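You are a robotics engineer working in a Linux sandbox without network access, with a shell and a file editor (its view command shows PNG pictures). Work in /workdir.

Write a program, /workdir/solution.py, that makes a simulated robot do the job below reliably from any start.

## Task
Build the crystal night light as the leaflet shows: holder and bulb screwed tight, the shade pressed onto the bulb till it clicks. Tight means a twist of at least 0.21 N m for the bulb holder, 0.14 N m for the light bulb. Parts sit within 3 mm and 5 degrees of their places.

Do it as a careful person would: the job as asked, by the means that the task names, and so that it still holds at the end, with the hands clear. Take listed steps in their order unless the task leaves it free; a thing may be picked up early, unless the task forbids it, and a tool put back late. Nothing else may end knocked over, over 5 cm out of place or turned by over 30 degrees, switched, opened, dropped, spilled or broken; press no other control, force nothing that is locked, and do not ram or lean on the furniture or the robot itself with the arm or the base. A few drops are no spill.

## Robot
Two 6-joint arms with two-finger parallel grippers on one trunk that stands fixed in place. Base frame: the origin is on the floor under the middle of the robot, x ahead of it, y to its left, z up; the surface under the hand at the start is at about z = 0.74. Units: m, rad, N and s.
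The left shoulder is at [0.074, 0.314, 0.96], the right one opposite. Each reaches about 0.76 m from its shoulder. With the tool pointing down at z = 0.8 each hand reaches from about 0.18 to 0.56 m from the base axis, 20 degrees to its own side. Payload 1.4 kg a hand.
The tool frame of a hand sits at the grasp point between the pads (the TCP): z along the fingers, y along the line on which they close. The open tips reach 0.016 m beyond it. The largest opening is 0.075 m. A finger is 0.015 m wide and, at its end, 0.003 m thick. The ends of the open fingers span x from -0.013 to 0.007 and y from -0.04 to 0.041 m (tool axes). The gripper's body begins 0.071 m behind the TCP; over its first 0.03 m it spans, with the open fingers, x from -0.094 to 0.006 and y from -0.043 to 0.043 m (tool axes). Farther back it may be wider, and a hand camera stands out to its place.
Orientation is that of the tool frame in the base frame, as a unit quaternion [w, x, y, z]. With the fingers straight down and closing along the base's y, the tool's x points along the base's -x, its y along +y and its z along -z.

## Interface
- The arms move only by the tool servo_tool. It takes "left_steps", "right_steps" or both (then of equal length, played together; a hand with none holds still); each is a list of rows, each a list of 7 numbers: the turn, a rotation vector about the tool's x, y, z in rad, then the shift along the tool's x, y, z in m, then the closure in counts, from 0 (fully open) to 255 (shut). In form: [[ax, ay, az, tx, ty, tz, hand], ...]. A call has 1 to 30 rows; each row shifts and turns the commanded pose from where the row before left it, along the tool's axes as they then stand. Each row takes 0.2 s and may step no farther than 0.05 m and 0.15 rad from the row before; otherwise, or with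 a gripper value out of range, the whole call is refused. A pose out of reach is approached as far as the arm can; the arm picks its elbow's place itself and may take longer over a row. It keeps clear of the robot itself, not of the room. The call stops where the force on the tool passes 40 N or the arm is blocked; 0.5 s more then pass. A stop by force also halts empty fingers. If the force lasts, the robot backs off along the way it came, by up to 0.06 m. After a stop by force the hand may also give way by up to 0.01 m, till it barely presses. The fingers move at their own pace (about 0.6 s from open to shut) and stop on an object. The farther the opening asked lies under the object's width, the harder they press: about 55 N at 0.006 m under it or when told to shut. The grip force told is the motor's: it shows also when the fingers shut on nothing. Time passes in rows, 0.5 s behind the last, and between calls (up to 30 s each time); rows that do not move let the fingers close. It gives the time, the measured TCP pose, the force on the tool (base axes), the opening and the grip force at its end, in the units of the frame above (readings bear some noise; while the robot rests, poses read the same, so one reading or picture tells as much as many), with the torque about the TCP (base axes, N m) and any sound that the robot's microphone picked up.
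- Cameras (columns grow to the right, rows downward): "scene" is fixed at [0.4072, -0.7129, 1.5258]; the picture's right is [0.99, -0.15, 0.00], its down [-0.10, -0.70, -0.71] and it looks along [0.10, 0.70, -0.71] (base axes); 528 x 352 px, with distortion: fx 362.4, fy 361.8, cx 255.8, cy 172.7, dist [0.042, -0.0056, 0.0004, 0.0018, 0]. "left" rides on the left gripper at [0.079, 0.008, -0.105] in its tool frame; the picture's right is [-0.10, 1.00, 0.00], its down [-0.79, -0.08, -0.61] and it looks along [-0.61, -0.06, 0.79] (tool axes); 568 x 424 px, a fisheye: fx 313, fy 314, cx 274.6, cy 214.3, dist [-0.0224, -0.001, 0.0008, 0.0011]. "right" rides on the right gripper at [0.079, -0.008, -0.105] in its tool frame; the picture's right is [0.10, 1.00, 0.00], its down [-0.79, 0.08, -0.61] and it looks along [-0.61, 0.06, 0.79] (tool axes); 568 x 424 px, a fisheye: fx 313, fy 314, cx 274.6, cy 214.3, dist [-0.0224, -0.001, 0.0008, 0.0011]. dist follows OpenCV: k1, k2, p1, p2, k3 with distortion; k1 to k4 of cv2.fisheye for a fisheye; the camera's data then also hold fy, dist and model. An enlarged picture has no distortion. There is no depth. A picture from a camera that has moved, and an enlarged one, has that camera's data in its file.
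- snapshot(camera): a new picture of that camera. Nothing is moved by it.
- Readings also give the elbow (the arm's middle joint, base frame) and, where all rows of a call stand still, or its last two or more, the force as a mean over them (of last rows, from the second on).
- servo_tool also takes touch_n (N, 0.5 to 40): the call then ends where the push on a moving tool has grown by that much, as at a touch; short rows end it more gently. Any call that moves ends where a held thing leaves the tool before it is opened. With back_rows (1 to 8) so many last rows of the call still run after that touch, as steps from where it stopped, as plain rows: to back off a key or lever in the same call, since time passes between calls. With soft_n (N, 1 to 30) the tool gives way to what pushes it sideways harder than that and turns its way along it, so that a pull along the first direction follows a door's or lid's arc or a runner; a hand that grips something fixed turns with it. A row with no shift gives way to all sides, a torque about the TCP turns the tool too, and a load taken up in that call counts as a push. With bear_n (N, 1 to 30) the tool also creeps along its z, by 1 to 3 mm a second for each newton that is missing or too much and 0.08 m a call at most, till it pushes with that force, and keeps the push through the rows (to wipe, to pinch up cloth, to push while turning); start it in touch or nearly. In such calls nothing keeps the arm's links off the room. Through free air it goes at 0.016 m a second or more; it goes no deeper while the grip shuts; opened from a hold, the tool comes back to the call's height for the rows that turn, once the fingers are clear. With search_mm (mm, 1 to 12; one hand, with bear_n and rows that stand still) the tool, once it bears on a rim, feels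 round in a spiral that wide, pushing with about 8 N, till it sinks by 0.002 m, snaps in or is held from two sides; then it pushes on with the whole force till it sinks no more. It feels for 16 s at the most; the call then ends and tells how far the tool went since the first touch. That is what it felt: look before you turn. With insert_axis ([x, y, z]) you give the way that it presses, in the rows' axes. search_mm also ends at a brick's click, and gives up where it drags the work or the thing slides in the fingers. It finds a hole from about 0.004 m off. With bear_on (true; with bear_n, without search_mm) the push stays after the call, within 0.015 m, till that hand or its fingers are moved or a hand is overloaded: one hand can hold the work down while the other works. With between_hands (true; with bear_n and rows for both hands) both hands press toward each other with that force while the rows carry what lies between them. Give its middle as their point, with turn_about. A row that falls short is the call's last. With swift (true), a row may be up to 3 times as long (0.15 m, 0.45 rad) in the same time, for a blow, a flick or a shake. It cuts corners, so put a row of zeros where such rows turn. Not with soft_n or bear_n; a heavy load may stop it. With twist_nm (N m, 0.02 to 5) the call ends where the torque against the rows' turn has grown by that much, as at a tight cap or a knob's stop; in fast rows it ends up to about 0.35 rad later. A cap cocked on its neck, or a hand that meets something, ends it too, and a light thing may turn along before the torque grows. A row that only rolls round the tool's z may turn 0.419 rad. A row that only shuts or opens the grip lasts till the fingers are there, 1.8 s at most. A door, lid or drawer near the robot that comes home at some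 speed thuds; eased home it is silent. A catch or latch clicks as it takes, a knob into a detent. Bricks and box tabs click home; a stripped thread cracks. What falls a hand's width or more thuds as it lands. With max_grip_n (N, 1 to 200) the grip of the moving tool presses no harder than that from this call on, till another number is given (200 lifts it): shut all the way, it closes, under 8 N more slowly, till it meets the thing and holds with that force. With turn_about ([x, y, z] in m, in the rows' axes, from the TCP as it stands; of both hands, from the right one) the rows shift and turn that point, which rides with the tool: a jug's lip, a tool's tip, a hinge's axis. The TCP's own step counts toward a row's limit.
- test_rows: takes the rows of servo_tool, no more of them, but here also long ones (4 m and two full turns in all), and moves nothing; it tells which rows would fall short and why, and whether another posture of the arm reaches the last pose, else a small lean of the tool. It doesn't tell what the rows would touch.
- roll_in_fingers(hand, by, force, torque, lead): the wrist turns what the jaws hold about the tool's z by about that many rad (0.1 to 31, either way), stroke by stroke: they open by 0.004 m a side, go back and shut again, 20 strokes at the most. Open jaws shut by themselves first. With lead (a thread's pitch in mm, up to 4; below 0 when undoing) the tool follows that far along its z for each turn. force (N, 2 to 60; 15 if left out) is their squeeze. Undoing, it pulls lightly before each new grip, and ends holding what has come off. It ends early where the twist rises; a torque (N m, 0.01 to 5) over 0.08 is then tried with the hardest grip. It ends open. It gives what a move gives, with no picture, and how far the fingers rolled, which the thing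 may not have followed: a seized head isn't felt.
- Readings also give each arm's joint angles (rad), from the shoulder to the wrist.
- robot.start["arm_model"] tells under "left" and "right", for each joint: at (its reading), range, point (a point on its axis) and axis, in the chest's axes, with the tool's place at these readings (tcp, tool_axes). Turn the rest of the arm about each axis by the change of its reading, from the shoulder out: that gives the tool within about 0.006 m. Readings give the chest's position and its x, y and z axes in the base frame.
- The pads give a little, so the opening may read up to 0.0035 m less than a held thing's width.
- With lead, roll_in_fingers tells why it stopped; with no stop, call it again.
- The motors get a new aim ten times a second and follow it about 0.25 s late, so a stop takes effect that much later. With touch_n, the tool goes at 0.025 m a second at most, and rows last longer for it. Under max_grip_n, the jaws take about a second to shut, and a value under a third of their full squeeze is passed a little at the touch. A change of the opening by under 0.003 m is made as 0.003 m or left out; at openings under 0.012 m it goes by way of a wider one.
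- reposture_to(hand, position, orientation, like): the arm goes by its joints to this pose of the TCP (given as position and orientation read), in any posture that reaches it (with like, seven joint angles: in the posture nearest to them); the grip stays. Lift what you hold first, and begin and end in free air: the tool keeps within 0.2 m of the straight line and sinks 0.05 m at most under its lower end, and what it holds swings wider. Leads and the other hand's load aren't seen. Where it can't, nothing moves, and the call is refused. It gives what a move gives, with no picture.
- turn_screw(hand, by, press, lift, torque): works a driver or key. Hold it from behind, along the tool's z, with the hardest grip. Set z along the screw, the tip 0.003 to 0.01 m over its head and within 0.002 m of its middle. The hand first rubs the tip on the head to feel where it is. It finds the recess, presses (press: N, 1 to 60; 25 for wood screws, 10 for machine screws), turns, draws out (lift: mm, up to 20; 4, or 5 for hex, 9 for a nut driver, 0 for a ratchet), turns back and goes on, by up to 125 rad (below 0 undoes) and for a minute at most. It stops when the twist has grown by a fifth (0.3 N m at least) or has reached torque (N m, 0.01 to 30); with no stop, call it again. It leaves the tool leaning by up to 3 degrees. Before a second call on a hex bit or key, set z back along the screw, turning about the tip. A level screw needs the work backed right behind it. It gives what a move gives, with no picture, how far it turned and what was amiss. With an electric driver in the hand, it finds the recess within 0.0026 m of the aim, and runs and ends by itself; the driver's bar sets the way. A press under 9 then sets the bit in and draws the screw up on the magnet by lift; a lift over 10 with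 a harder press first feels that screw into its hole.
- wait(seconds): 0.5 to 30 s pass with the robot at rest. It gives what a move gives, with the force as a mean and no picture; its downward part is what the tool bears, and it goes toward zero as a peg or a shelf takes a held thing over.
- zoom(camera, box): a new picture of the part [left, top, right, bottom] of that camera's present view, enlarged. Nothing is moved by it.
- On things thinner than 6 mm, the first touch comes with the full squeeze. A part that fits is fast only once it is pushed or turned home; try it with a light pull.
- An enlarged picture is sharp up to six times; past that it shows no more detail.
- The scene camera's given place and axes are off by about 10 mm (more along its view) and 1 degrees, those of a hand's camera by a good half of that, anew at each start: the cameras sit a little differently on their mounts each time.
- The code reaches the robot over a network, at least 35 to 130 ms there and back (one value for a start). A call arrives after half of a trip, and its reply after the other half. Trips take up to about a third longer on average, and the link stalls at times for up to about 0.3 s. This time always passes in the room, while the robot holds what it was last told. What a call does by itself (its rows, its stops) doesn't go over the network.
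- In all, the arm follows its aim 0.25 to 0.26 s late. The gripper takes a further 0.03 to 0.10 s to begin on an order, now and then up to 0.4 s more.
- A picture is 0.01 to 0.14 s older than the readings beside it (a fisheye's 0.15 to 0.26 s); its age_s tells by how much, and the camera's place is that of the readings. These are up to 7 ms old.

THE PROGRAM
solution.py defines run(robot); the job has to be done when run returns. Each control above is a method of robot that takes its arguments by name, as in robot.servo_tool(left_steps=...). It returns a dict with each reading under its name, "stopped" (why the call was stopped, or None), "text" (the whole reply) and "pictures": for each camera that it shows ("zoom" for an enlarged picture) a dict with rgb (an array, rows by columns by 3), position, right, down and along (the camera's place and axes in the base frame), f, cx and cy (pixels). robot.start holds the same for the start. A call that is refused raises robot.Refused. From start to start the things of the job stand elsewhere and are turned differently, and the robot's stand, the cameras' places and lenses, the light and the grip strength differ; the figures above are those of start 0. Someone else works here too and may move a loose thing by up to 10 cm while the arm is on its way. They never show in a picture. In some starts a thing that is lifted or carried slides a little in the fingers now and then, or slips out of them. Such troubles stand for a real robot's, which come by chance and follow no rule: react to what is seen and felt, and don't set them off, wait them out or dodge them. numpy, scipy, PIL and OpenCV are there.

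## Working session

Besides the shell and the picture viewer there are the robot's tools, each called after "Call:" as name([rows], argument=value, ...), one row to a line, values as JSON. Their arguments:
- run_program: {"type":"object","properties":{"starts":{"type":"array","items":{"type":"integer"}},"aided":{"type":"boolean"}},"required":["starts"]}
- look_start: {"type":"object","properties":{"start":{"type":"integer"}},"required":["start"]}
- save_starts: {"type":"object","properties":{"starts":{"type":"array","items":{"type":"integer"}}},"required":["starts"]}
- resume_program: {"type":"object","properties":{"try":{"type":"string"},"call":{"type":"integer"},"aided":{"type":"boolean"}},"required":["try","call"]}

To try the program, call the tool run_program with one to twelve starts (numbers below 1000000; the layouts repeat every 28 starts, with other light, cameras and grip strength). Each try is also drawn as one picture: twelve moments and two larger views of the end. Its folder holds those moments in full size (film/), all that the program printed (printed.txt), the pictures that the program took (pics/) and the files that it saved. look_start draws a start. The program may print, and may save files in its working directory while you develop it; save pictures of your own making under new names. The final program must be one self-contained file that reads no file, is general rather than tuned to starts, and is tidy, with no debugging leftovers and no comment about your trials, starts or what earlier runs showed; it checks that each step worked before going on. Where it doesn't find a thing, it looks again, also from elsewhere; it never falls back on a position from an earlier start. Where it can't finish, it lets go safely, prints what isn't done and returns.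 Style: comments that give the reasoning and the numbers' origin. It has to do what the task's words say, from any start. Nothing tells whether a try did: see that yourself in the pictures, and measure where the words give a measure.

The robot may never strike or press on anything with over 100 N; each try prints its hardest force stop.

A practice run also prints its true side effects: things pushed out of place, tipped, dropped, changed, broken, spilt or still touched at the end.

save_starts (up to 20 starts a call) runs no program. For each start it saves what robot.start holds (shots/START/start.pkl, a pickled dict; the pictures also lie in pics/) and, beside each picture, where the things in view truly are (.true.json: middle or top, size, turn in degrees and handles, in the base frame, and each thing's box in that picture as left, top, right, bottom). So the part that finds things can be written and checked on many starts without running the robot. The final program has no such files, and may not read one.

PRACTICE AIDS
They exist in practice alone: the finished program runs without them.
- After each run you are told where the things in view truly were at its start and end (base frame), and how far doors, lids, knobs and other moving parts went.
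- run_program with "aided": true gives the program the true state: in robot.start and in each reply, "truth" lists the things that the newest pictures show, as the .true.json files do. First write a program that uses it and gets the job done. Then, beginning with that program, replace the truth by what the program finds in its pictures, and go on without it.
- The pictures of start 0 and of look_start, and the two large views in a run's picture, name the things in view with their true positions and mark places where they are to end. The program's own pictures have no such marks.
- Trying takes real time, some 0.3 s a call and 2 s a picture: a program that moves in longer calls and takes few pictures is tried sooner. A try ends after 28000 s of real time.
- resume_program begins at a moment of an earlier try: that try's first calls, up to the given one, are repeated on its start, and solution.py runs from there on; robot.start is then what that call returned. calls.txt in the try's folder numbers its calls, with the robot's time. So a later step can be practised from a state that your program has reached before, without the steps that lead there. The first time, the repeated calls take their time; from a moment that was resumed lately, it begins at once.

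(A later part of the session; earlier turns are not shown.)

```bash
cd /workdir && cat src/f_arm.py
```

```text
# ----------------------------------------------------------------------------------------------
# An arm with its gripper and camera
# ----------------------------------------------------------------------------------------------
class Trouble(Exception):
    """A step did not work; the caller may try again another way."""


class Lost(Trouble):
    """A thing is not where it was believed to be."""

    def __init__(self, shape):
        super().__init__("the %s is not where it was" % shape.name)
        self.shape = shape


class Grip:
    """How a part is taken: where on its axis (m), how wide it is there, how hard (N), at which leans
    of the fingers against its axis it can go on the lamp, and its tilt when it lies (degrees)."""

    def __init__(self, place, width, force, leans, either_end=False, lying=0):
        self.place, self.width, self.force, self.either_end = place, width, force, either_end
        self.leans, self.lying = np.array(leans) * DEG, lying * DEG
        self.opening = min(WIDEST, width + 0.014)


WIDEST = 0.075
CLEAR_SIGHT = leaning(17 * DEG, np.pi)  # the middle of the camera's view past its fingers (tool axes)
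GRIPS = {
    COLLAR: Grip(0.0, 0.034, 14, (20, 70)),
    LARGE_BALL: Grip(0.0, 0.046, 14, (20, 80), True),
    BEAD: Grip(0.001, 0.024, 12, (20, 80), True),
    SMALL_BALL: Grip(0.0, 0.037, 12, (20, 90), True),
    DISH: Grip(0.004, 0.022, 14, (20, 60)),
    SLEEVE: Grip(0.004, 0.022, 12, (20, 110), True, lying=90),
    HOLDER: Grip(0.003, 0.030, 15, (25, 100), lying=90),
    BULB: Grip(0.0142, 0.0418, 12, (25, 100), lying=72),
    SHADE: Grip(0.040, 0.0145, 30, (30, 70)),
}


class Hold:
    """A thing in the fingers, with its centre and axis in tool axes."""

    def __init__(self, thing, centre, axis):
        self.thing, self.centre, self.axis = thing, centre, axis


def lean_of(axis):
    """Angle between a part's axis (tool axes) and the fingers, positive away from the camera."""
    return np.arctan2(-axis[..., 0], -axis[..., 2])


def hold_at(thing, lean, place, seat):
    """The hold at that lean in which the point at that place on the thing's axis lies at seat (tool axes)."""
    axis = attitude(0, lean).T @ UP
    return Hold(thing, seat - place * axis, axis)


def pivoted(hold, by):
    return Hold(hold.thing, hold.centre, turn([0, by, 0]) @ hold.axis)


def upright(hold, centre, yaw):
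    """Tool pose with that heading that holds the part upright at centre."""
    rot = attitude(yaw, lean_of(hold.axis))
    rot = swing(rot @ hold.axis, UP) @ rot
    return centre - rot @ hold.centre, rot


def closure_for(opening):
    return int(np.clip(round(255 * (1 - opening / WIDEST)), 0, 255))


class Arm:
    def __init__(self, robot, side, room):
        self.robot, self.side, self.room = robot, side, room
        self.q, self.heard = np.delete(robot.start[side + "_joint angles"], 2), ""
        self.read(robot.start)
        self.command = self.q.copy()
        self.closure, self.held, self.other = 0, None, None
        self.nudges = 0
        picture = robot.start["pictures"][side]
        p, rot, _ = forward(self.q, side)
        axes = nearest_rotation(np.c_[picture["right"], picture["down"], picture["along"]])
        self.cal = Calibration(side, rot.T @ (picture["position"] - p), rot.T @ axes)
        self.lens = View(picture)

    def read(self, reply):
        self.reply = reply
        reading = np.delete(reply[self.side + "_joint angles"], 2)  # the third reading is a dummy
        self.slack = np.clip(reading - self.q, -PLAY, PLAY)
        self.q = reading - self.slack
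        self.opening = reply[self.side + "_gripper_width"]
        self.heard += str(reply.get("heard") or "")

    def pose(self):
        return self.cal.tool(self.q)

    def heading(self, point):
        """The direction from the arm's first joint to a point."""
        return float(np.arctan2(point[1] - 0.3 * MIRROR[self.side][1], point[0] - 0.06))

    def span(self, points):
        """Distance of points from the first joint's axis."""
        return np.hypot(points[..., 0] - 0.06, points[..., 1] - 0.3 * MIRROR[self.side][1])

    def reach(self, p, rot, room=0.04):
        q = self.cal.joints(p, rot)
        if np.any(joint_room(q) < room):
            raise Trouble("out of reach")
        return q

    # ---- moving ----
    def send(self, commands, rest=1, pause=0, may_stop=False, **options):
        """Plays joint commands as servo rows, with still rows before and after; tells whether all ran."""
        commands = [self.command] * (1 + pause) + list(commands)
        commands += commands[-1:] * rest
        p, rot, _ = forward(commands, self.side)
        rows = [[*map(float, rotvec(rot[i].T @ rot[i + 1])), *map(float, rot[i].T @ (p[i + 1] - p[i])), self.closure]
                for i in range(len(p) - 1)]
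        for i in range(0, len(rows), 30):  # a call takes 30 rows
            reply = self.robot.servo_tool(**{self.side + "_steps": rows[i:i + 30]}, **options)
            self.read(reply)
            self.other.read(reply)
            self.command = commands[min(i + 30, len(rows))]
            cut = reply["stopped"] or any("out of reach" in key for key in reply)
            if cut:
                # This sets the commands of both arms to where they stand.
                self.command, self.other.command = self.q.copy(), self.other.q.copy()
            self.feel_load(reply["stopped"] or "")
            if reply["stopped"] and not may_stop:
                raise Trouble("the %s arm was stopped: %s" % (self.side, reply["stopped"]))
            if cut:
                return False
        return True

    def feel_load(self, stopped):
        """Raises Lost if the thing is no longer between the fingers (whose pads give 3.5 mm)."""
        if self.held and (self.opening < GRIPS[self.held.thing.shape].width - 0.006 or "left the tool" in stopped):
            thing = self.unload()
            thing.centre[2] = TABLE + thing.shape.reach
            raise Lost(thing.shape)

    def unload(self):
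        """Notes that the thing in the hand stays where it is now."""
        hold, (p, rot) = self.held, self.pose()
        hold.thing.centre, hold.thing.axis, self.held = p + rot @ hold.centre, rot @ hold.axis, None
        return hold.thing

    def relax(self):
        """Takes the command back to where the arm stands, so that it no longer pushes."""
        self.send(list(np.linspace(self.command, self.q, 10)[1:]), may_stop=True)

    def follow(self, path, step=0.04, swing_step=0.14, rest=1, **options):
        """Takes the joints along a path.  Each command leads its joint by the friction's lag."""
        at, lead, commands = self.q, self.command - self.q, [self.command]
        for q in path:
            move, lag = q - at, friction_lag(q)
            way = np.sign(move)
            sliding = (lead * way > 0.6 * lag) & (lead * way < 1.6 * lag + 0.004) & (np.abs(move) < 0.03)
            moves = np.abs(move) > 0.0015
            lead = np.where(moves & ~sliding, way * lag, lead)
            at = np.where(moves, q, at)
            commands.append(at + lead)
        fine = np.concatenate([np.linspace(a, b, 41)[1:] for a, b in zip(commands, commands[1:])])
        fine = np.r_[[self.command], fine]
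        p, rot, _ = forward(fine, self.side)
        turned = np.linalg.norm(np.diff(rot, axis=0), axis=(1, 2)) / np.sqrt(2)
        rows = np.r_[0, np.cumsum(np.maximum(np.linalg.norm(np.diff(p, axis=0), axis=1) / step, turned / swing_step) + 1e-9)]
        marks = np.linspace(0, rows[-1], int(np.ceil(rows[-1])) + 1)[1:]
        return self.send(list(np.array([np.interp(marks, rows, j) for j in fine.T]).T), rest, **options)

    def straight(self, p, rot, pivot=np.zeros(3)):
        """Joint path on which the point pivot (tool axes) goes straight to its place at that pose."""
        p0, rot0 = self.pose()
        a, b, spin = p0 + rot0 @ pivot, p + rot @ pivot, rotvec(rot @ rot0.T)
        share = np.linspace(0, 1, 2 + int(max(norm(b - a) / 0.012, norm(spin) / 0.08)))[1:]
        rots = np.array([turn(s * spin) @ rot0 for s in share])
        return self.reach(a + share[:, None] * (b - a) - rots @ pivot, rots, 0.0)

    def line(self, p, rot=None, step=0.025, pivot=np.zeros(3), **options):
        return self.follow(self.straight(p, self.pose()[1] if rot is None else rot, pivot), step, **options)

    def back_off(self, shift, step=0.025):
        """Shifts the hand straight by that much, or by as much of it as is in reach."""
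        p, rot = self.pose()
        share = np.linspace(0, 1, 9)[1:, None]
        path = self.cal.joints(p + share * shift, rot)
        path = path[np.logical_and.accumulate(joint_room(path) > 0.01)]
        if len(path):
            self.follow(path, step, rest=2)

    def settle(self, p, rot, point=np.zeros(3), level=0.0008, height=0.0012, tilt=0.025, tries=8):
        """Nudges the hand till its point (tool axes) is that near its place at the pose.

        A joint that moves at all moves by jumps, so each nudge uses the joints that do least harm.
        """
        def miss(q):
            now, axes = self.cal.tool(q)
            return np.r_[(p + rot @ point - now - axes @ point) / [level, level, height], rotvec(rot @ axes.T) / tilt]

        def worst(e):
            return max(norm(e[:2]), abs(e[2]), norm(e[3:]))

        for _ in range(tries):
            e = miss(self.q)
            if worst(e) < 1:
                break
            jac = np.array([e - miss(self.q + 1e-3 * d) for d in np.eye(6)]).T / 1e-3
            lead, lag = self.command - self.q, friction_lag(self.q)
            options = []
            for bits in range(1, 64):
                used = (bits >> np.arange(6)) % 2
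                move = np.linalg.lstsq(jac * used, e, rcond=1e-6)[0] * used
                rest = e - jac @ move
                doubt = jac * used * JUMP * np.where(move * lead > 0, 1, 1.4)
                options.append((worst(rest) > 0.6, rest @ rest + np.sum(doubt ** 2), bits, move))
            move = min(options)[3]
            way = np.sign(move)
            goal = np.where(way, self.q + move + way * np.maximum(lead * way + 0.0005, 0.8 * lag), self.command)
            if not self.send(list(np.linspace(self.command, goal, 3 + int(np.abs(move).max() / 0.03))[1:])):
                break
            self.nudges += 1
        return worst(miss(self.q))

    def grip(self, opening, force=None):
        """Opens to that width or, given a force (N), shuts on what lies between the fingers."""
        self.closure = 255 if force else closure_for(opening)
        self.send([], rest=1, **({"max_grip_n": force} if force else {}))

    # ---- keeping clear ----
    def spheres(self, q, opening=None, load=True):
        """Centres and radii of the spheres that cover the hand, its load, wrist and forearm."""
        p, rot, joints = forward(q + self.cal.x[:6], self.side)
        hand = hand_spheres(self.opening if opening is None else opening)
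        if self.held and load:
            hold, shape = self.held, self.held.thing.shape
            e = np.array(across(hold.axis))
            for radius, lo, hi, soft in np.array(SOLIDS[shape]) * 1e-3:
                size = min(radius, (hi - lo) / 2)
                ring = np.r_[e, -e, (e + e[::-1] * [[1], [-1]]) * 0.707, -(e + e[::-1] * [[1], [-1]]) * 0.707]
                for z in (lo + size, hi - size):
                    hand = np.r_[hand, np.c_[hold.centre + z * hold.axis + ring * (radius - size), [size] * 8]]
        centres = p[..., None, :] + np.einsum("...ij,nj->...ni", rot, hand[:, :3])
        share = np.array([0, 0.25, 0.5, 0.75])[:, None]
        links = np.concatenate([joints[..., 4:5, :], joints[..., 3:4, :] * (1 - share) + joints[..., 2:3, :] * share], -2)
        return np.concatenate([centres, links], -2) + self.cal.shift, np.r_[hand[:, 3], [0.04] * 5]

    def clearance(self, q, opening=None, skip=(), load=True):
        centres, radii = self.spheres(q, opening, load)
        skip = list(skip) + ([self.held.thing.shape] if self.held else [])
        d = np.minimum(self.room.floor_distance(centres), self.room.distance(centres, skip))
        theirs, sizes = self.other.spheres(self.other.q)
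        big = sizes > 0.012
        d = np.minimum(d, (np.linalg.norm(centres[..., None, :] - theirs[big], axis=-1) - sizes[big] - 0.015).min(-1))
        return (d - radii).min(-1)

    def route(self, goal, margin=0.03):
        """Joint waypoints to the goal that keep the margin, but for a cone round each end."""
        ends = np.array([self.q, goal])
        spare, (places, rots) = self.clearance(ends), self.cal.tool(ends)

        def shortfall(stops):
            q = np.concatenate([np.linspace(a, b, 3 + int(np.abs(b - a).max() / 0.06)) for a, b in zip(stops, stops[1:])])
            away = np.linalg.norm(self.cal.tool(q)[0][:, None] - places, axis=2)
            return float(np.max(np.minimum(margin, (spare - 0.004 + 0.15 * away).min(1)) - self.clearance(q)))

        def raised(k):
            """The end itself, and poses over it that are in reach, leaning more where they must."""
            found = [[]]
            for height in (places[k][2] + 0.05, 0.9, 1.0, 1.08):
                for tip in (0.0, 0.3, 0.6):
                    q = self.cal.joints(np.r_[places[k][:2], height], rots[k] @ turn([0, -tip, 0]))
                    if height > places[k][2] + 0.02 and joint_room(q) > 0.05:
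                        found.append([q])
                        break
            return found

        between = [[]] + [[self.cal.joints(np.array([0.06, 0.3 * MIRROR[self.side][1], z]) + 0.33 * leaning(np.pi / 2, -b), attitude(-b, 0.7))]
                          for z in (1.02, 1.12) for b in (ends[:, 0].mean() * MIRROR[self.side][1],)]
        ways = [[self.q] + a + m + b + [goal] for a in raised(0) for b in raised(1) for m in between]
        ways.sort(key=lambda w: np.abs(np.diff(w, axis=0) * [2, 2, 2, 1, 1, 0.5]).max(1).sum() + 0.1 * len(w))
        best, least = None, np.inf
        for way in ways:
            short = shortfall(way)
            if short < least:
                best, least = way, short
            if least <= 0:
                break
        if least > 0.6 * margin:
            raise Trouble("no clear way")
        return best[1:]

    def travel(self, goal, step=0.04, rest=1):
        stops = self.route(goal)
        for q in stops:
            if not self.follow([q], step, rest=rest if q is stops[-1] else 0):
                raise Trouble("the arm was stopped on its way")
        # The command can't be read back.  A miss that friction doesn't explain means it is elsewhere.
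        miss, lag = self.q - goal, friction_lag(goal)
        self.command = self.command + miss - np.clip(miss, -lag, lag)

    def park(self):
        """Moves the hand out to the side, well over the table and clear of the other arm."""
        mirror = MIRROR[self.side]
        q = self.reach(np.array([0.28, 0.46, 1.0]) * mirror, attitude(0.63 * mirror[1], 0.5))
        if np.abs(q - self.q).max() > 0.1:
            self.travel(q)

    # ---- seeing ----
    def view(self, picture):
        q = self.cal.readings(picture) - self.slack
        view = View(picture, *self.cal.camera(q))
        view.q, view.opening = q, self.opening
        view.tool = self.cal.tool(q)
        return view

    def snapshot(self):
        return self.view(self.robot.snapshot(camera=self.side)["pictures"][self.side])

    def aim(self, points):
        """Where points lie in the camera's whole picture as the arm now stands."""
        self.lens.eye, self.lens.axes = self.cal.camera(self.q)
        return self.lens.project(points)

    def sees(self, point, within=0.35):
        """Whether a point is near and in the part of the picture that the hand leaves free."""
        p, rot = self.pose()
        sight = rot.T @ (point - p) - self.cal.eye
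        return norm(sight) < within and angle(sight, CLEAR_SIGHT) < 22 * DEG

    def zoom(self, centre, radius):
        """An enlarged picture of the ball of that radius round the centre."""
        u = self.aim(centre)
        half = np.clip(radius * self.lens.scale(centre), 48, 200)  # 48 px is six times enlarged
        if np.any(np.abs(u - self.lens.size / 2) > self.lens.size / 2 + half / 2):
            raise Trouble("out of the camera's view")
        u = np.clip(u, half, self.lens.size - half)
        box = [int(x) for x in np.r_[np.round(u) - int(half), np.round(u) + int(half)]]
        return self.view(self.robot.zoom(camera=self.side, box=box)["pictures"]["zoom"])
```

```bash
cd /workdir && cat src/g_eyes.py src/h_hands.py
```

```text
# ----------------------------------------------------------------------------------------------
# Close looks: at the fingertips, at a thing whose place is about known, at what the hand holds
# ----------------------------------------------------------------------------------------------
class Eyes:
    def __init__(self, robot):
        self.robot, self.room = robot, Room()
        self.left, self.right = Arm(robot, "left", self.room), Arm(robot, "right", self.room)
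        self.left.other, self.right.other = self.right, self.left
        self.lamp = [FOOT]  # what has been put together so far

    def say(self, *words):
        pass

    def show(self, view, fits, *words, quiet=False):
        pass

    def truth(self, *shapes):
        pass

    def shift_lamp(self, point):
        """Notes that the lamp's axis runs through that point."""
        for shape in self.lamp:
            thing = self.room.things[shape]
            thing.centre = np.r_[point[:2], thing.centre[2]]

    def find_fingertips(self, arm):
        """Tells the calibration in which directions the camera sees the ends of its own fingers."""
        found = []
        for sign in (-1, 1):
            corner = Fingertip.CORNER + [0, sign * arm.opening / 2, 0]
            p, rot = arm.pose()
            view = arm.zoom(p + rot @ (corner - [0.005, 0, 0.008]), 0.032)
            (p, rot), view.tool = view.tool, None
            fit = self.match(view, Fingertip(rot, sign), p + rot @ corner, [UP], 0.022, 1e-4)
            self.show(view, [fit], "tip", rot.T @ (fit.centre - p - rot @ corner) * 1000)
            if fit.score < 0.8:
                return
            found.append((corner, unit(fit.centre - view.eye) @ view.axes))
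        arm.cal.tips += found

    def placed(self):
        """The things whose places are known, those in a hand included."""
        things = {shape: thing for shape, thing in self.room.things.items() if thing.score > 0}
        for arm in (self.left, self.right):
            if arm.held:
                (p, rot), shape = arm.pose(), arm.held.thing.shape
                things[shape] = Thing(shape, p + rot @ arm.held.centre, rot @ arm.held.axis)
        return things

    def close_up(self, arm, shape, centre, doubt):
        """An enlarged picture of a part, which knows the things that may hide some of it."""
        view = arm.zoom(centre, 1.1 * shape.size + doubt)
        own = {ROD: [FOOT], SHAFT: [FOOT], CANDLE: [FOOT, SLEEVE, HOLDER, BULB]}.get(shape, [shape])
        sight = np.linspace(view.eye, centre, 30)
        view.screens = [t for s, t in self.placed().items() if s not in own and t.distance(sight).min() < shape.size]
        return view

    def match(self, view, shape, centre, axes, doubt, lean=0.15):
        """The best fit of a part that lies within doubt (m) of centre with one of those axes."""
        d = centre - view.eye
        steps = int(doubt / norm(d) / 0.05 + 0.5)
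        poses = [(centre + d * 0.05 * k, a) for k in sorted(range(-steps, steps + 1), key=abs) for a in axes]
        fits = [refine(view, f, max(doubt / 2, 0.002), lean) for f in search(view, shape, poses, doubt)]
        return max(fits, key=lambda f: f.support, default=Fit(shape, centre, axes[0]))

    def measure(self, arm, thing, doubt=0.008, least=0.5):
        """Looks closely at a thing that stands about where it is believed to, and takes the new pose."""
        shape = thing.shape
        view = self.close_up(arm, shape, thing.centre, doubt)
        tilt_known = shape in self.lamp or shape in BALLS  # a ball's axis doesn't show from the side
        fit = self.match(view, shape, thing.centre, [thing.axis], doubt, 0.03 if tilt_known else 0.15)
        self.show(view, [fit], "measure", (fit.centre - thing.centre) * 1000, angle(fit.axis, thing.axis) / DEG)
        if fit.score < least or fit.shown < 0.35:
            raise Lost(FOOT if shape in self.lamp else shape)
        thing.centre = fit.centre
        if shape in self.lamp:
            self.shift_lamp(fit.centre)
        elif not tilt_known:
            thing.axis = fit.axis
        return fit

    def find_rod(self, arm, tip, doubt):
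        """The place of the rod's tip."""
        view = self.close_up(arm, ROD, tip - 0.014 * UP, doubt)
        fit = self.match(view, ROD, tip, [UP], doubt, 0.02)
        # The long shaft fits at any height, so try several for the tip.
        starts = [Fit(ROD, np.r_[fit.centre[:2], tip[2] + dz], UP) for dz in (-0.003, -0.0015, 0, 0.0015, 0.003)]
        fit = max([fit] + [refine(view, f, 0.003, 0.02) for f in starts], key=lambda f: f.score)
        self.show(view, [fit], "rod", (fit.centre - tip) * 1000, fit.axis[:2] / DEG)
        if fit.score < 0.65:
            raise Lost(FOOT)
        self.shift_lamp(fit.centre)
        return fit.centre

    def check_hold(self, arm, doubt=0.005):
        """Measures how the part sits in the fingers; gives how far it has shifted there."""
        hold, (p, rot) = arm.held, arm.pose()
        shape = hold.thing.shape
        view = arm.zoom(p + rot @ hold.centre, 1.1 * shape.reach + doubt)
        p, rot = view.tool

        def look(swings, wide):
            """It can slide between the pads and swing about the line through them, by those degrees."""
            place = GRIPS[shape].place
            axes = [rot @ pivoted(hold, a * DEG).axis for a in swings]
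            return [self.match(view, shape, p + rot @ (hold.centre + place * hold.axis) - place * a, [a], wide, 0.04) for a in axes]

        # Mostly it sits as before, so another pose has to have a fifth more support.
        fit = look([0], doubt)[0]
        for least, swings, wide in ((0.9, (-8, -4, 4, 8), doubt), (0.62, range(-40, 41, 5), 0.012)):
            if fit.score < least:
                other = max(look(swings, wide), key=lambda f: f.support)
                fit = other if other.support > fit.support + 0.2 * abs(fit.support) else fit
        centre, axis = rot.T @ (fit.centre - p), rot.T @ fit.axis
        self.show(view, [fit], "hold", (centre - hold.centre) * 1000, angle(axis, hold.axis) / DEG, centre * 1000, lean_of(axis) / DEG, axis[1] / DEG)
        if fit.score < 0.4:
            raise Trouble("the %s is not seen in the fingers" % shape.name)
        shift, hold.centre = norm(centre - hold.centre), centre
        if shape not in BALLS or angle(axis, hold.axis) > 6 * DEG:  # a ball's axis shows only roughly
            hold.axis = axis
        return shift


# ----------------------------------------------------------------------------------------------
# Taking things and putting them down
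# ----------------------------------------------------------------------------------------------
ANY_LEAN = np.array([-130, 131]) * DEG
# Where on the pads (x, z) the part may sit, from the safest place to the corner of the fingers.
SEATS = np.array([(-2, 0, 4), (-1, 0, 8), (0, 0, 10), (0.8, 0, 11.5), (1.4, 0, 12.5), (2, 0, 13.4)]) * 1e-3


class Grasp:
    def __init__(self, p, rot, hold, cost, seat):
        self.p, self.rot, self.hold, self.cost = p, rot, hold, cost
        self.kind = (round(lean_of(hold.axis) / DEG), seat)  # grasps of one kind hold the part alike


class Hands(Finder):
    def __init__(self, robot):
        super().__init__(robot)
        self.tried = {}

    def grasps(self, arm, thing, leans):
        """The ways to take a thing at such leans that are in reach and clear of the rest, cheapest first."""
        shape, grip = thing.shape, GRIPS[thing.shape]
        ends = [thing.axis, -thing.axis] if grip.either_end else [thing.axis]
        yaws = np.array([turn(UP * a) for a in np.arange(0, 360, 10) * DEG])
        local = (yaws[:, None] @ np.array([attitude(0, a) for a in np.arange(*leans, 5 * DEG)])).reshape(-1, 3, 3)
        rot = np.concatenate([np.c_[np.array(across(a)).T, a] @ local for a in ends])
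        axis = np.repeat(ends, len(local), 0)
        keep = (rot[:, 2, 2] < 0.05) & (np.abs(rot[:, 2, 1]) < 0.3) & (joint_room(arm.cal.joints(thing.centre, rot)) > -0.1)
        i, k = np.repeat(np.flatnonzero(keep), len(SEATS)), np.tile(np.arange(len(SEATS)), keep.sum())
        rot, axis = rot[i], axis[i]
        p = thing.centre + axis * grip.place - np.einsum("nij,nj->ni", rot, SEATS[k])
        q = arm.cal.joints(p, rot)
        room = np.minimum(joint_room(q), joint_room(arm.cal.joints(p + 0.045 * UP, rot)))
        rot, axis, p, q, room, k = (a[room > 0.08] for a in (rot, axis, p, q, room, k))
        if not len(q):
            return []
        centres, radii = arm.spheres(q, grip.opening, load=False)
        tips = np.r_[TIPS, np.zeros(len(radii) - len(TIPS), bool)]
        floor = self.room.floor_distance(centres) - radii
        others = self.room.distance(centres, [shape]) - radii
        itself = (thing.distance(centres) - radii).min(1)
        low, near, far = floor[:, tips].min(1), others[:, tips].min(1), np.minimum(floor, others)[:, ~tips].min(1)
        ok = (low > 0.0008) & (near > 0.001) & (far > 0.004) & (itself > 0.001)
        cost = (0.25 * k + 300 * over_by(0.0025, low) + 400 * over_by(0.006, near) + 100 * over_by(0.02, far)
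                + 4 * over_by(0.4, room) + 4 * np.abs(rot[:, 2, 1]) + 0.3 * np.abs(q[:, 5]))
        for failed in self.tried.get(shape, []):  # a grasp that has not worked is not tried again soon
            cost += 1.5 * (np.linalg.norm(rot - failed, axis=(1, 2)) < 0.5)
        return [Grasp(p[n], rot[n], Hold(thing, rot[n].T @ (thing.centre - p[n]), rot[n].T @ axis[n]), cost[n], k[n])
                for n in np.argsort(cost) if ok[n]]

    def take(self, arm, grasp):
        """Goes over the thing, looks at it on the way down, grips it and lifts it.

        It stops short and gives False if, seen from near, the thing is turned otherwise than planned.
        """
        thing, rot, seat = grasp.hold.thing, grasp.rot, grasp.hold.centre
        grip, planned = GRIPS[thing.shape], thing.axis
        sign = np.sign(planned @ rot @ grasp.hold.axis)
        self.tried.setdefault(thing.shape, []).append(rot)
        arm.closure = closure_for(grip.opening)
        arm.travel(arm.reach(grasp.p + 0.045 * UP, rot), rest=2)
        for height, doubt, least in ((0.016, 0.012, 0.5), (0.004, 0.004, 0.4)):
            self.measure(arm, thing, doubt, least)
            if angle(thing.axis, planned) > 10 * DEG:
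                self.tried[thing.shape].pop()
                return False
            arm.line(thing.centre - rot @ seat + height * UP, rot, 0.012)
        self.measure(arm, thing, 0.003, 0.4)
        n = arm.nudges
        self.say("at grasp", arm.settle(thing.centre - rot @ seat, rot, seat, 0.0012, 0.0009, 0.035), arm.nudges - n, (arm.pose()[0] - thing.centre + rot @ seat) * 1000)
        arm.grip(0, grip.force)
        self.say("gripped", arm.opening, arm.reply[arm.side + "_grasp_force"])
        if abs(arm.opening - grip.width + 0.001) > 0.0035:
            raise Trouble("the %s is not squarely between the fingers" % thing.shape.name)
        p, rot = arm.pose()
        arm.held = Hold(thing, rot.T @ (thing.centre - p) * [1, 0, 1], unit(rot.T @ thing.axis * sign * [1, 0, 1]))
        arm.back_off(0.04 * UP)
        self.check_hold(arm)
        self.tried[thing.shape].pop()
        return True

    def let_go(self, arm):
        arm.grip(GRIPS[arm.unload().shape].opening)

    def free_spots(self, arm, thing):
        """Level places with room round them, those that suit the arm and lie near the thing first."""
        x, y = np.meshgrid(np.arange(max(0.26, self.room.front + 0.07), 0.56, 0.02), np.arange(-0.46, 0.46, 0.02))
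        spots = np.c_[x.ravel(), y.ravel(), [TABLE + 0.012] * x.size]
        edges = np.min([np.abs(b.outside(spots)) for b in self.room.boards], 0)
        space = self.room.distance(spots, [thing.shape]) - thing.shape.reach
        cost = (10 * np.abs(arm.span(spots) - 0.37) + 60 * over_by(0.05, space) + 10 * over_by(0.12, np.abs(spots[:, 1]))
                + 2 * np.linalg.norm(flat(thing.centre - spots), axis=1))
        found = []
        for n in np.argsort(cost):
            if edges[n] > thing.shape.reach + 0.005 and space[n] > 0.02 and all(norm(spots[n] - s) > 0.06 for s in found):
                found.append(spots[n])
        return [np.r_[s[:2], self.room.level(s)] for s in found[:5]]

    def rests(self, user, thing, tilt):
        """Ways for a thing to rest at free spots: standing if it can, or else lying at that tilt with
        its top as near to the robot's side as the wrist may allow."""
        shape = thing.shape
        ways = [(0.0, 0)] * (shape is not BULB) + [(tilt, a) for a in (180, 130, -130, 95, -95, 60, -60, 0) if tilt > 0.3]
        spots = self.free_spots(user, thing)
        for tilt, azimuth in ways:
            for spot in spots:
                axis = leaning(tilt, user.heading(spot) + azimuth * DEG)
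                yield Thing(shape, spot + shape.depth(axis) * UP, axis)

    def lying_tilt(self, thing):
        """A ball rests at any tilt; a thing that is upside down can only be laid on its side at first."""
        return GRIPS[thing.shape].lying or min(angle(thing.axis, UP), np.pi / 2)

    def best_grasp(self, arm, thing, fitness):
        """The cheapest grasp, counting what the fitness function makes of its hold; None if there is none."""
        grasps = self.grasps(arm, thing, GRIPS[thing.shape].leans)
        holds = {grasp.kind[0]: grasp.hold for grasp in reversed(grasps)}
        # The hold will come out a few degrees off the plan, and should still do then.
        extra = {lean: fitness(hold) + 2 * sum(np.isinf(fitness(pivoted(hold, by * DEG))) for by in (-4, 4))
                 for lean, hold in holds.items()}
        for grasp in grasps:  # a ball's bore is known well enough only once the ball stands on its flat
            grasp.cost += extra[grasp.kind[0]] + 5 * (thing.shape in BALLS and thing.axis[2] < 0.99)
        return min((g for g in grasps if np.isfinite(g.cost)), key=lambda g: g.cost, default=None)

    def plan_shift(self, user, thing, fitness):
        """An arm, its grasp and its way to put the thing down, so that the user arm can then take it
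        for the lamp, with the cost of the worst of the three grasps; failing that, any shift."""
        best = (np.inf, None, None, None)
        for arm in (user, user.other):
            picks = {g.kind: g for g in reversed(self.grasps(arm, thing, ANY_LEAN))}
            for there in self.rests(user, thing, self.lying_tilt(thing)) if picks else ():
                pairs = [(picks[g.kind], g) for g in self.grasps(arm, there, ANY_LEAN) if g.kind in picks]
                if pairs:
                    pick, drop = min(pairs, key=lambda pair: pair[0].cost + pair[1].cost)
                    then = self.best_grasp(user, there, fitness)
                    cost = max(pick.cost, drop.cost, then.cost if then else 20) + 0.5 * (arm is not user)
                    best = min(best, (cost, arm, pick, drop), key=lambda plan: plan[0])
                    if cost < max(2.5, pick.cost + 0.6):
                        return best
        return best

    def put_down(self, arm, there, rot):
        """Sets the thing in the hand down at that place, with the tool turned about like rot."""
        hold, shape = arm.held, there.shape
        axis, hand = there.axis * np.sign(there.axis @ rot @ hold.axis), hand_spheres(GRIPS[shape].opening)
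        level = self.room.level(there.centre)

        def over(height):
            """The pose in which the thing, or else the hand, is that far over the surface."""
            now = swing(rot @ hold.axis, axis) @ rot if angle(rot @ hold.axis, axis) < 0.2 else rot
            depth = max(shape.depth(now @ hold.axis), np.max(hand[:, 3] - (hand[:, :3] - hold.centre) @ now[2]) + 0.001)
            return np.r_[there.centre[:2], level + depth + height] - now @ hold.centre, now

        arm.travel(arm.reach(*over(0.03)), rest=2)
        try:
            self.check_hold(arm)
        except Trouble:
            pass  # the fingers still feel it, and it has to go down all the same
        arm.line(*over(0.006), 0.012)
        arm.settle(*over(0.0), hold.centre, 0.004, 0.001, 0.03, 4)
        self.let_go(arm)
        arm.back_off(0.045 * UP)

    def set_aside(self, arm):
        """Puts down whatever the hand holds at a free spot, as nearly at rest as the hold allows."""
        hold, shape, options = arm.held, arm.held.thing.shape, []
        self.say("SET ASIDE", shape.name)
        for spot, aside, lean in product(self.free_spots(arm, hold.thing), range(-120, 121, 30), range(-40, 71, 5)):
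            rot = attitude(arm.heading(spot) + aside * DEG, lean * DEG)
            axis = rot @ hold.axis
            there = Thing(shape, spot + shape.depth(axis) * UP, axis)
            q = arm.cal.joints(there.centre - rot @ hold.centre + np.outer([0, 0.045], UP), rot)
            if joint_room(q).min() > 0.12:
                tilt = np.arccos(abs(axis[2])) if GRIPS[shape].either_end else angle(axis, UP)
                # It should stand, or else lie, and the hand should not have to let it fall for want of room.
                fall = over_by(0.001, arm.clearance(q[0], GRIPS[shape].opening, load=False))
                cost = 4 * min(tilt + (shape is BULB), abs(tilt - (GRIPS[shape].lying or np.pi / 2)) + 0.3) + 300 * fall
                options.append((cost + 4 * over_by(0.35, joint_room(q).min()) + 0.1 * abs(aside * DEG), there, rot))
        if not options:
            raise Trouble("there is no place to put the %s down" % shape.name)
        self.put_down(arm, *min(options, key=lambda option: option[0])[1:])

    def examine(self, user, shape):
        """Finds out just how a loose part lies, with the camera that gets nearest to it."""
        if not self.knows(shape):
            self.locate(shape)
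        centre = self.room.things[shape].centre
        arm = user.other if user.span(centre) > max(0.68, user.other.span(centre)) else user
        self.look_round(arm, centre)
        (self.inspect_ball if shape in BALLS else self.inspect)(arm, self.room.things[shape])

    def plan_fetch(self, user, thing, fitness, keen):
        """The next move toward getting a part into that hand: an arm, its grasp and, unless that is the
        hold wanted, how to put down again what it takes.  If keen, a poor grasp is bettered by a shift."""
        pick = self.best_grasp(user, thing, fitness)
        plan = (pick.cost if pick else np.inf, user, pick, None)
        if not pick or keen and pick.cost > 3.5:
            shift = self.plan_shift(user, thing, fitness)
            plan = shift if shift[0] + 1 < plan[0] else plan
        if not plan[2] and thing.shape in BALLS:  # a ball can be brought nearer without regard to its bore
            thing.axis = UP
            plan = self.plan_shift(user, thing, fitness)
        loose = [self.room.things[s] for s in self.neighbours(thing.centre) if s not in (thing.shape, FOOT)]
        for other in sorted(loose, key=lambda t: t.distance(thing.centre)):
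            if not plan[2] and other.distance(thing.centre) < thing.shape.reach + 0.03:  # it may be in the way
                self.examine(user, other.shape)
                plan = self.plan_shift(user, self.room.things[other.shape], lambda hold: 0.0)
        if not plan[2]:
            raise Trouble("there is no way to take the %s" % thing.shape.name)
        self.say("=== grasp", plan[2].hold.thing.shape.name, plan[1].side, "shift" if plan[3] else "", plan[0], plan[2].kind, angle(plan[2].rot[:, 2], -UP) / DEG)
        return plan[1:]

    def fetch(self, user, shape, fitness):
        """Gets a part into that hand, in a hold for which the fitness function gives a finite cost."""
        for arm in (user, user.other):
            if arm.held and not (arm is user and arm.held.thing.shape is shape and np.isfinite(fitness(arm.held))):
                self.set_aside(arm)
        shifts, examined = 0, False
        for _ in range(8):
            if user.held:
                return
            if not examined:
                self.examine(user, shape)
            arm, pick, drop = self.plan_fetch(user, self.room.things[shape], fitness, shifts < 2)
            self.truth(shape)
            arm.other.park()
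            examined = True
            if self.take(arm, pick) and drop:
                self.put_down(arm, drop.hold.thing, drop.rot)
                shifts, examined = shifts + 1, False
        if not user.held:
            raise Trouble("the %s could not be taken" % shape.name)
```

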